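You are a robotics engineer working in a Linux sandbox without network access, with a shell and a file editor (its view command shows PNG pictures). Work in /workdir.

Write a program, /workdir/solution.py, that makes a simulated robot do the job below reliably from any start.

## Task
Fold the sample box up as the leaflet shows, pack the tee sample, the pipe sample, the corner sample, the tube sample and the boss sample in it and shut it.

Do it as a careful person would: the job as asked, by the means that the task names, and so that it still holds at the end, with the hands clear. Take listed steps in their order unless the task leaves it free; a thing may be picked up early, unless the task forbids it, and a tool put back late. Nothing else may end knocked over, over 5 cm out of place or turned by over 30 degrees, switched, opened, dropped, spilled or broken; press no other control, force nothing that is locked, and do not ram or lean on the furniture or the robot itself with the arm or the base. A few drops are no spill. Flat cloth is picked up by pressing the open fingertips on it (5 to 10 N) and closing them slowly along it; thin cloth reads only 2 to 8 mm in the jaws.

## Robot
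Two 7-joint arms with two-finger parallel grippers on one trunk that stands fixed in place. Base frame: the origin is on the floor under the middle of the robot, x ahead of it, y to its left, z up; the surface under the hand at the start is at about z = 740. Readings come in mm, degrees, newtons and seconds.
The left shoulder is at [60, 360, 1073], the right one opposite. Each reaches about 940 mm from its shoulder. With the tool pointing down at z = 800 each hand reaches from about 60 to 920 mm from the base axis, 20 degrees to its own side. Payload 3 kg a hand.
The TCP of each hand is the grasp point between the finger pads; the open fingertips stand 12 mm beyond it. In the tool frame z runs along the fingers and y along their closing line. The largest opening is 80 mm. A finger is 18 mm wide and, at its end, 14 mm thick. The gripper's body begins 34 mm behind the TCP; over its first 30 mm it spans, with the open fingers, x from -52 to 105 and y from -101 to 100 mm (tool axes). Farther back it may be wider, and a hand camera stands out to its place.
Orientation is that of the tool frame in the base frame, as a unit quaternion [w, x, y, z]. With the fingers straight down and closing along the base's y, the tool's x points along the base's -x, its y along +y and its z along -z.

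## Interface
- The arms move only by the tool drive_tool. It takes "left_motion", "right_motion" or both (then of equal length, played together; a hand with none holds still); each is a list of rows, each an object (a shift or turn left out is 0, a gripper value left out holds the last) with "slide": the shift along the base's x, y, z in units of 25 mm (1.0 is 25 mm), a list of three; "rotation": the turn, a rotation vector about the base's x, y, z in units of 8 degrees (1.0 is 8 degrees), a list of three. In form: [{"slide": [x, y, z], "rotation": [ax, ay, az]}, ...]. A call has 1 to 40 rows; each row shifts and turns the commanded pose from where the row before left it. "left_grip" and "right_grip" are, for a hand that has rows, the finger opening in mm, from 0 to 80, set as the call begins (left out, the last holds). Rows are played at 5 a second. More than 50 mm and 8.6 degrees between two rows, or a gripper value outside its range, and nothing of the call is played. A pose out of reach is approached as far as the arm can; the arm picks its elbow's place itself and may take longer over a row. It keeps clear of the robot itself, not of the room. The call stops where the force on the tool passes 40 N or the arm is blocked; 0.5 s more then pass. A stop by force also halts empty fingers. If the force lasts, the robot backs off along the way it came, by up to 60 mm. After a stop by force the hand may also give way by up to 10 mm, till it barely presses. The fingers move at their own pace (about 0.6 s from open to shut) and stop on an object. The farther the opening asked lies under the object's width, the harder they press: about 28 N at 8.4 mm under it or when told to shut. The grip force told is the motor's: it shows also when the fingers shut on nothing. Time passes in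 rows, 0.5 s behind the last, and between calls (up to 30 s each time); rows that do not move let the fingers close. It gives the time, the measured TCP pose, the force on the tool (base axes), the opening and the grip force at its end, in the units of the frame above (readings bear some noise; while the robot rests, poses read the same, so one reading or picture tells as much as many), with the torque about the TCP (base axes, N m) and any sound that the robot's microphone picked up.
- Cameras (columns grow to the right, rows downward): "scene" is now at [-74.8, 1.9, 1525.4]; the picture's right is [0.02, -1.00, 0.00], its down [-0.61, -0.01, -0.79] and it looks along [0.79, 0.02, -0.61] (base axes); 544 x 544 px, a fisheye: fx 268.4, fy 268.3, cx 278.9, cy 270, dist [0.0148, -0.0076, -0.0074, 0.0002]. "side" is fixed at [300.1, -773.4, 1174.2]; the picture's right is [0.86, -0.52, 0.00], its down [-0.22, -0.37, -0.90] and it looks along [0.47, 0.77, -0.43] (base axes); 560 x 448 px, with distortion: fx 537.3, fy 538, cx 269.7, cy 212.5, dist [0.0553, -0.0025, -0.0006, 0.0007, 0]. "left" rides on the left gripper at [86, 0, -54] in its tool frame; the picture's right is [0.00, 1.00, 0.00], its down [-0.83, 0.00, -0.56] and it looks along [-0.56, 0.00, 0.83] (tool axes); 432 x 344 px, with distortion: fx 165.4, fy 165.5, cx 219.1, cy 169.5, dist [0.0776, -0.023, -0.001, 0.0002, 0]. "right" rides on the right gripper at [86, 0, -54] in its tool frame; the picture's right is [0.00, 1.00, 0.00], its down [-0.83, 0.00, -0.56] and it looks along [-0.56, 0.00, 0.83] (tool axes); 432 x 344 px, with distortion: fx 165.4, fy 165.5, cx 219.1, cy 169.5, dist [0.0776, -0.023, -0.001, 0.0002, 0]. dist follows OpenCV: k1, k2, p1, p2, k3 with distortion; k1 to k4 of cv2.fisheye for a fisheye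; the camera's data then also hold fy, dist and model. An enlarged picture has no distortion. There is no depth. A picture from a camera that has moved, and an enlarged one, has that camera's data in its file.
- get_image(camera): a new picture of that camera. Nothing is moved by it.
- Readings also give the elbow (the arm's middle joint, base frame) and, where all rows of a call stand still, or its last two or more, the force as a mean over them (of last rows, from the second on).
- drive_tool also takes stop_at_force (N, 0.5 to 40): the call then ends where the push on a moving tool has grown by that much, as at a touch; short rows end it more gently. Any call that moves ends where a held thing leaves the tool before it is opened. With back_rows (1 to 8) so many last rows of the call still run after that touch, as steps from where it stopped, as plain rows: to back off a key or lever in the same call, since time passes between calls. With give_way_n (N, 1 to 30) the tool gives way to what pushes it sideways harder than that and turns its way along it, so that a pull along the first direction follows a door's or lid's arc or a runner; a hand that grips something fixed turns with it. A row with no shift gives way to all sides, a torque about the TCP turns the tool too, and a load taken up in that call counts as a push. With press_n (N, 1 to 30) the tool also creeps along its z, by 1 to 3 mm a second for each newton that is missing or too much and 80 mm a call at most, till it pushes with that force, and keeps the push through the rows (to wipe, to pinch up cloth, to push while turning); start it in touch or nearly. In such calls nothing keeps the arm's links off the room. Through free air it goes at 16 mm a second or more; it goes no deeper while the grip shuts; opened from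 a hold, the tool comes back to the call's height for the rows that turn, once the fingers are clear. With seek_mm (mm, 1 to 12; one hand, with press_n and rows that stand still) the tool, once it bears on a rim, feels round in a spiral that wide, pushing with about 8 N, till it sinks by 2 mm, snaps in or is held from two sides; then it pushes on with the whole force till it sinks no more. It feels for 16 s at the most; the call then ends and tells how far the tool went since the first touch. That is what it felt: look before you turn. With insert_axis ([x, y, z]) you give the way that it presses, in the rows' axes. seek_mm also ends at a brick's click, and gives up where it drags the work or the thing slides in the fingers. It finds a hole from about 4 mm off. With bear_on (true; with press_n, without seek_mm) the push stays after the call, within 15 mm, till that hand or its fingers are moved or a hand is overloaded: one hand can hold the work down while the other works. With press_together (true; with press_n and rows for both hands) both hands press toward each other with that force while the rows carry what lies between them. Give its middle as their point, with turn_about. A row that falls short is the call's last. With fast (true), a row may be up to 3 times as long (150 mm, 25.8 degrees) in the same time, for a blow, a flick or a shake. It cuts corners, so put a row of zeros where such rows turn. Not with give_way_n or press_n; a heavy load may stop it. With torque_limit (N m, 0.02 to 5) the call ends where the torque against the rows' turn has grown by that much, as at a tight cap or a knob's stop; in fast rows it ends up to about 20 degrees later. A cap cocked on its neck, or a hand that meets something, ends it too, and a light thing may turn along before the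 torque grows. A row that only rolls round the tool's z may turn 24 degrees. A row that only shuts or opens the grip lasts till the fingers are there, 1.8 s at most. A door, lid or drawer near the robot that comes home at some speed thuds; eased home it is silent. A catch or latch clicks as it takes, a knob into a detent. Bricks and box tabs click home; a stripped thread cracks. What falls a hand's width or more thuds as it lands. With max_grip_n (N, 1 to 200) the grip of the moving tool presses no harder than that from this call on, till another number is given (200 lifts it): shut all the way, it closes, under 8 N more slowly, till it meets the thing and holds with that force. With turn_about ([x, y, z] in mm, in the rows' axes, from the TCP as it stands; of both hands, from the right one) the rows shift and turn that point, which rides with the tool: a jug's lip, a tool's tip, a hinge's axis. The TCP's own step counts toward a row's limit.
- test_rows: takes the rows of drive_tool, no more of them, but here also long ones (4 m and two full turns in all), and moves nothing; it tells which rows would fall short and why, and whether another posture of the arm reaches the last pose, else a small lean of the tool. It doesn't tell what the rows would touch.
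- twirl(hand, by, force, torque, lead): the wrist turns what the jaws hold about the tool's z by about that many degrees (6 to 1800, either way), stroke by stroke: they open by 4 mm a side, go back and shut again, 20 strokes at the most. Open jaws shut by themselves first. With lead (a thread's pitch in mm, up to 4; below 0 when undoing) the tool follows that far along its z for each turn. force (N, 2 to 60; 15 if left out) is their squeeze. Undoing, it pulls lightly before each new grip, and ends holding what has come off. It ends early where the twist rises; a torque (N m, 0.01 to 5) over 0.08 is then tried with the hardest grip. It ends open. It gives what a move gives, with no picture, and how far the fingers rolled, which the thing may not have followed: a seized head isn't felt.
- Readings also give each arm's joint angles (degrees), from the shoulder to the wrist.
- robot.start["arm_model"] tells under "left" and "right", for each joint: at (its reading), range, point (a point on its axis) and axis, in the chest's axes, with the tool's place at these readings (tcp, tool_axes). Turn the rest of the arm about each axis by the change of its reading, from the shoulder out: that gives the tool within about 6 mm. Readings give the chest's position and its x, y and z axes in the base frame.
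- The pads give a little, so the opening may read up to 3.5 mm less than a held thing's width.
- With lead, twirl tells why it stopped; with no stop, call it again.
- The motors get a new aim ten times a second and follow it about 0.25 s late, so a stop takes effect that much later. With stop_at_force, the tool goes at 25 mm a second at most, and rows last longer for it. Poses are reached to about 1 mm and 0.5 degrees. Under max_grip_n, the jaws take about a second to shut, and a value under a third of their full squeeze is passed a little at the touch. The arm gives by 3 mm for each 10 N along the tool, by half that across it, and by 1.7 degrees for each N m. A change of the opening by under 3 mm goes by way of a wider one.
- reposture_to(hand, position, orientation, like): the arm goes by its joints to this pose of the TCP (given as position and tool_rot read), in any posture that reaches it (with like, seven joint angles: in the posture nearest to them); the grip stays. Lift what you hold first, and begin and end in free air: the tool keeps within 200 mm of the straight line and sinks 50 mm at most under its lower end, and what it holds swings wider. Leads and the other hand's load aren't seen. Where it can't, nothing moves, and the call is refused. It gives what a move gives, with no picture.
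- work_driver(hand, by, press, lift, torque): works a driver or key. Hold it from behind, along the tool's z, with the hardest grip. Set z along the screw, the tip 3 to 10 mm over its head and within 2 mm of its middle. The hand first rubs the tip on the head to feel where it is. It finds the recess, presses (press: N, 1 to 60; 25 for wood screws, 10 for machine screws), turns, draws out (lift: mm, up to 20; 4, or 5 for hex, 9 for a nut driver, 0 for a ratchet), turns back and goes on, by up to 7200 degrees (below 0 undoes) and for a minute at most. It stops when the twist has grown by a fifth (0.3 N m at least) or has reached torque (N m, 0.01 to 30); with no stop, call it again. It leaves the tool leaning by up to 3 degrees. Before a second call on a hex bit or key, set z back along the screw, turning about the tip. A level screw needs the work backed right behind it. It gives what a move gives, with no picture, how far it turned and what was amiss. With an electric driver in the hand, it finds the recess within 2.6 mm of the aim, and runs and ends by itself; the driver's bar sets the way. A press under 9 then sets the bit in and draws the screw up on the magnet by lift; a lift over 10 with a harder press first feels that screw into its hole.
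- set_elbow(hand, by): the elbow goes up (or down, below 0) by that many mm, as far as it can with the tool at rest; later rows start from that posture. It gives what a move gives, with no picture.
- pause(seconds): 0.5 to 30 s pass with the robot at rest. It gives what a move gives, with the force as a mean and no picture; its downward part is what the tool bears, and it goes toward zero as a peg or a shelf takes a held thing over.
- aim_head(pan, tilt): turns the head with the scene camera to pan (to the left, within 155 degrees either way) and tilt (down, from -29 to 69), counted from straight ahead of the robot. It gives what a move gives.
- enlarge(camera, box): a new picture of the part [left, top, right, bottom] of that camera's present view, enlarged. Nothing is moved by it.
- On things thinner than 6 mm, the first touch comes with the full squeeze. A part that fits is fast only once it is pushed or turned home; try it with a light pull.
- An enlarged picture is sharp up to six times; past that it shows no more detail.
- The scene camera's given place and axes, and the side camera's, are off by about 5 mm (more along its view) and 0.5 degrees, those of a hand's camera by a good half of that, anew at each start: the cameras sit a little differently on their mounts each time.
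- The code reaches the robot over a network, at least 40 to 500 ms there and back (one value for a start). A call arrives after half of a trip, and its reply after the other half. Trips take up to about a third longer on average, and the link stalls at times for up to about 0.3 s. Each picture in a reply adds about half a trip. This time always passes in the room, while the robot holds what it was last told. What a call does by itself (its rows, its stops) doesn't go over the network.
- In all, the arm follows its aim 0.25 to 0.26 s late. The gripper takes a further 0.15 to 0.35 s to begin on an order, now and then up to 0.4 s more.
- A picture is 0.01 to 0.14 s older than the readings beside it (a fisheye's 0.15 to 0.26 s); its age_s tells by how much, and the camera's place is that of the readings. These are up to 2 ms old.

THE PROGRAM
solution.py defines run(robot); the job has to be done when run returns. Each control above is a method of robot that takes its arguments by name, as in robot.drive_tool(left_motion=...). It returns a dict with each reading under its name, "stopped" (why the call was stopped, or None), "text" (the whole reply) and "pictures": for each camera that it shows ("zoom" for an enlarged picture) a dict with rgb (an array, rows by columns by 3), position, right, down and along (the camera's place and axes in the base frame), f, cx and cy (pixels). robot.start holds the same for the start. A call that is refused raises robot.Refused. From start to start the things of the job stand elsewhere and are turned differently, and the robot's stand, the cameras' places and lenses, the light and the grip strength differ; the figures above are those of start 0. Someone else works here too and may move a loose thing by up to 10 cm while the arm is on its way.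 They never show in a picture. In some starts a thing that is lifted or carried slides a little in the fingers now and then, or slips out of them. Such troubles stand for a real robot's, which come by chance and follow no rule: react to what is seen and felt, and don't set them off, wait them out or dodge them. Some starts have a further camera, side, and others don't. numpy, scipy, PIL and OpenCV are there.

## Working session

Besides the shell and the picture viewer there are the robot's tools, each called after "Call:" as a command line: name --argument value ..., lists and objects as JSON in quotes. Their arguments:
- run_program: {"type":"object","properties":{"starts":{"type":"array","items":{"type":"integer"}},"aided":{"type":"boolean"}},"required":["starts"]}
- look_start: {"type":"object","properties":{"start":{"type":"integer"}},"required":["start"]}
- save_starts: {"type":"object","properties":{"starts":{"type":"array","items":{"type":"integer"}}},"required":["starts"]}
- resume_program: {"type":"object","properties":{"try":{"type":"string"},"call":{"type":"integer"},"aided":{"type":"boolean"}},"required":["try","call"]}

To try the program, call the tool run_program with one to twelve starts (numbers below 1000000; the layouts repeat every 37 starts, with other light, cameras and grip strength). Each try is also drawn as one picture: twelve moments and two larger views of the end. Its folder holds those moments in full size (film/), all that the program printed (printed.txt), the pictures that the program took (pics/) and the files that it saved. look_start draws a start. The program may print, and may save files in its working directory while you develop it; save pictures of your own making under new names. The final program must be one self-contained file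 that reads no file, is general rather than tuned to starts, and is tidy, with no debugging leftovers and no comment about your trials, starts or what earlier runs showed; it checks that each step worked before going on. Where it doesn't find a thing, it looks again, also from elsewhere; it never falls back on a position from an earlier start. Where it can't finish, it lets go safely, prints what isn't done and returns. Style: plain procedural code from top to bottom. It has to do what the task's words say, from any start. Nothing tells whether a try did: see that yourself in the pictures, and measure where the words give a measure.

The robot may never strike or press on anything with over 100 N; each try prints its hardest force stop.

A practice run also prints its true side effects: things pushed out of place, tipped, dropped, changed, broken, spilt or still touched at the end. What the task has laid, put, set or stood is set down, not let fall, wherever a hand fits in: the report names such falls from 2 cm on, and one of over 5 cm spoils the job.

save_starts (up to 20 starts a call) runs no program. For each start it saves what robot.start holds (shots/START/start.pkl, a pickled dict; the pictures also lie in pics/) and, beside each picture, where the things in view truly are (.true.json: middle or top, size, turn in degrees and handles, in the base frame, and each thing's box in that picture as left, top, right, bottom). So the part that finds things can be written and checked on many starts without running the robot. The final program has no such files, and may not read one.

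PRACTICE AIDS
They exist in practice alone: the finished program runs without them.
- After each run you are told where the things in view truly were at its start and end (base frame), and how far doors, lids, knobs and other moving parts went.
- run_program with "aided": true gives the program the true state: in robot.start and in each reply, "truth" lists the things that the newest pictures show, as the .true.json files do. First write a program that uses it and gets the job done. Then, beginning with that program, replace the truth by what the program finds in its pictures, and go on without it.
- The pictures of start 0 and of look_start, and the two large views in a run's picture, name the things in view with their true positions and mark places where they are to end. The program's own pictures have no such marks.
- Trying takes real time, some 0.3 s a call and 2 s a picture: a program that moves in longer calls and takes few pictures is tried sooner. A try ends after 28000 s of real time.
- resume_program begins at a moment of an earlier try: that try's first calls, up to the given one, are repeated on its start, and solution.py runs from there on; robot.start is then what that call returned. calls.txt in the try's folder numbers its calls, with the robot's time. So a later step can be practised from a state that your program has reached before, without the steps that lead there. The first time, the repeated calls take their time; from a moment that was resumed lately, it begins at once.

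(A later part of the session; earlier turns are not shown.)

View /workdir/pics/ends_085.png

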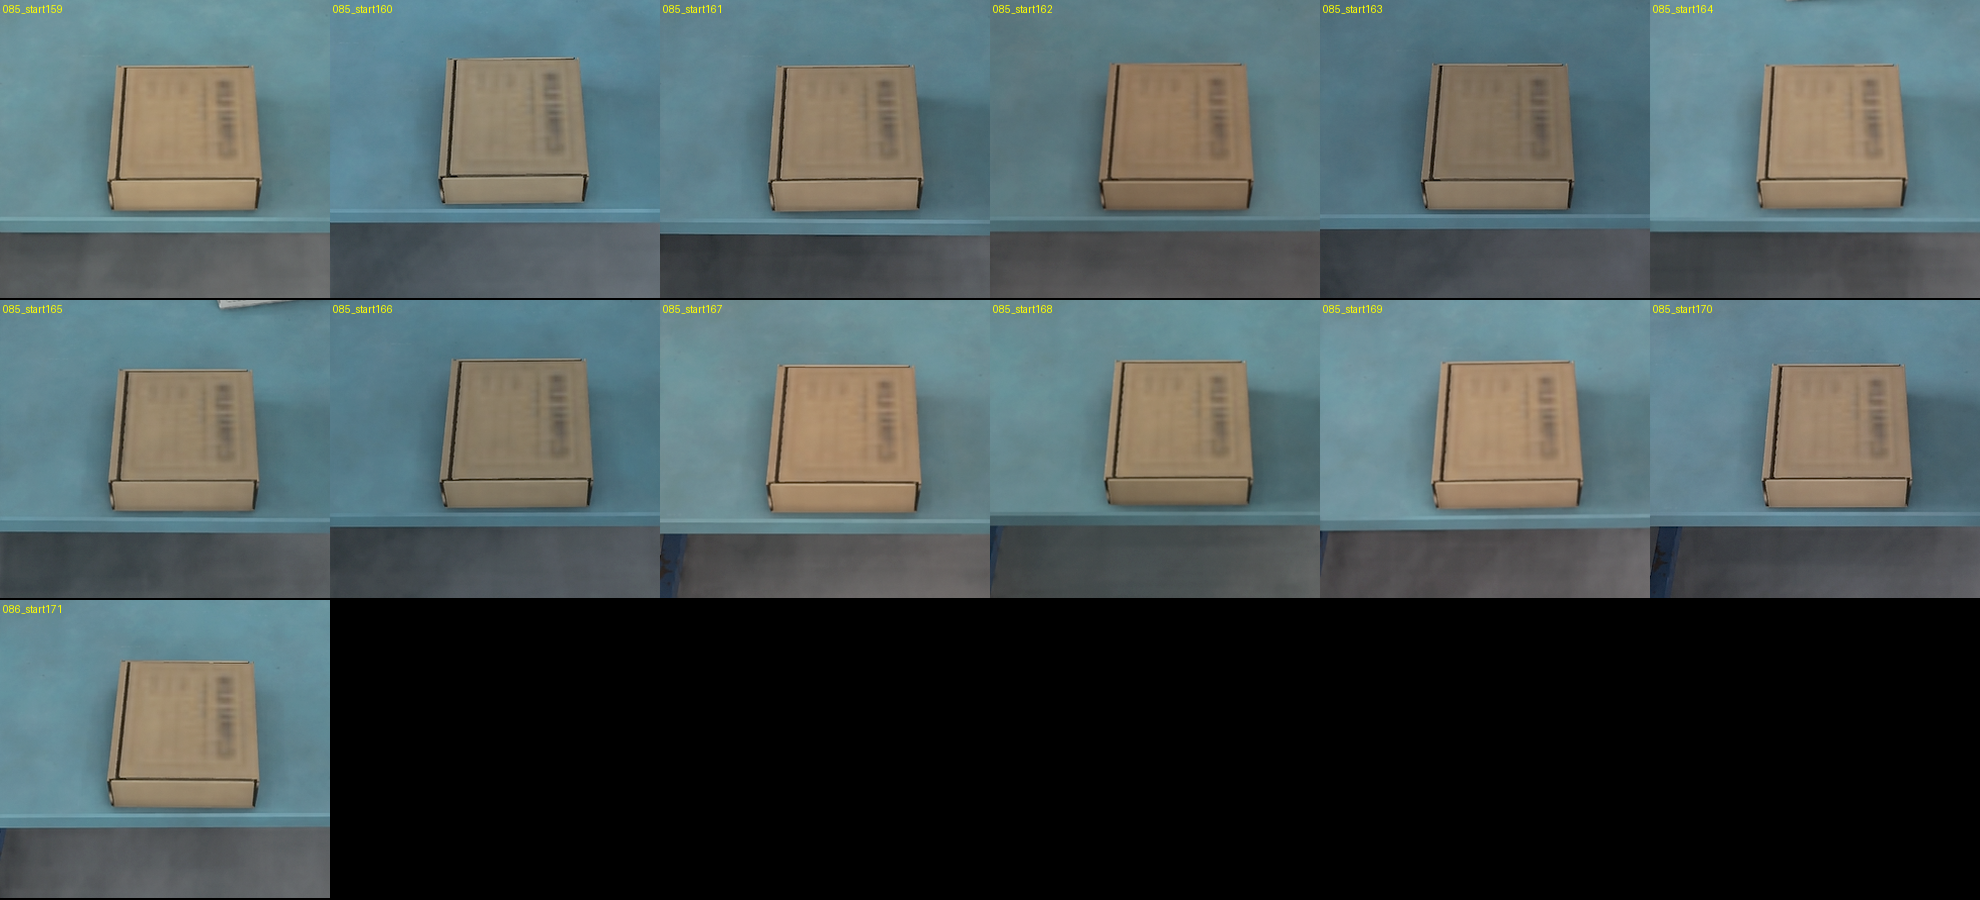

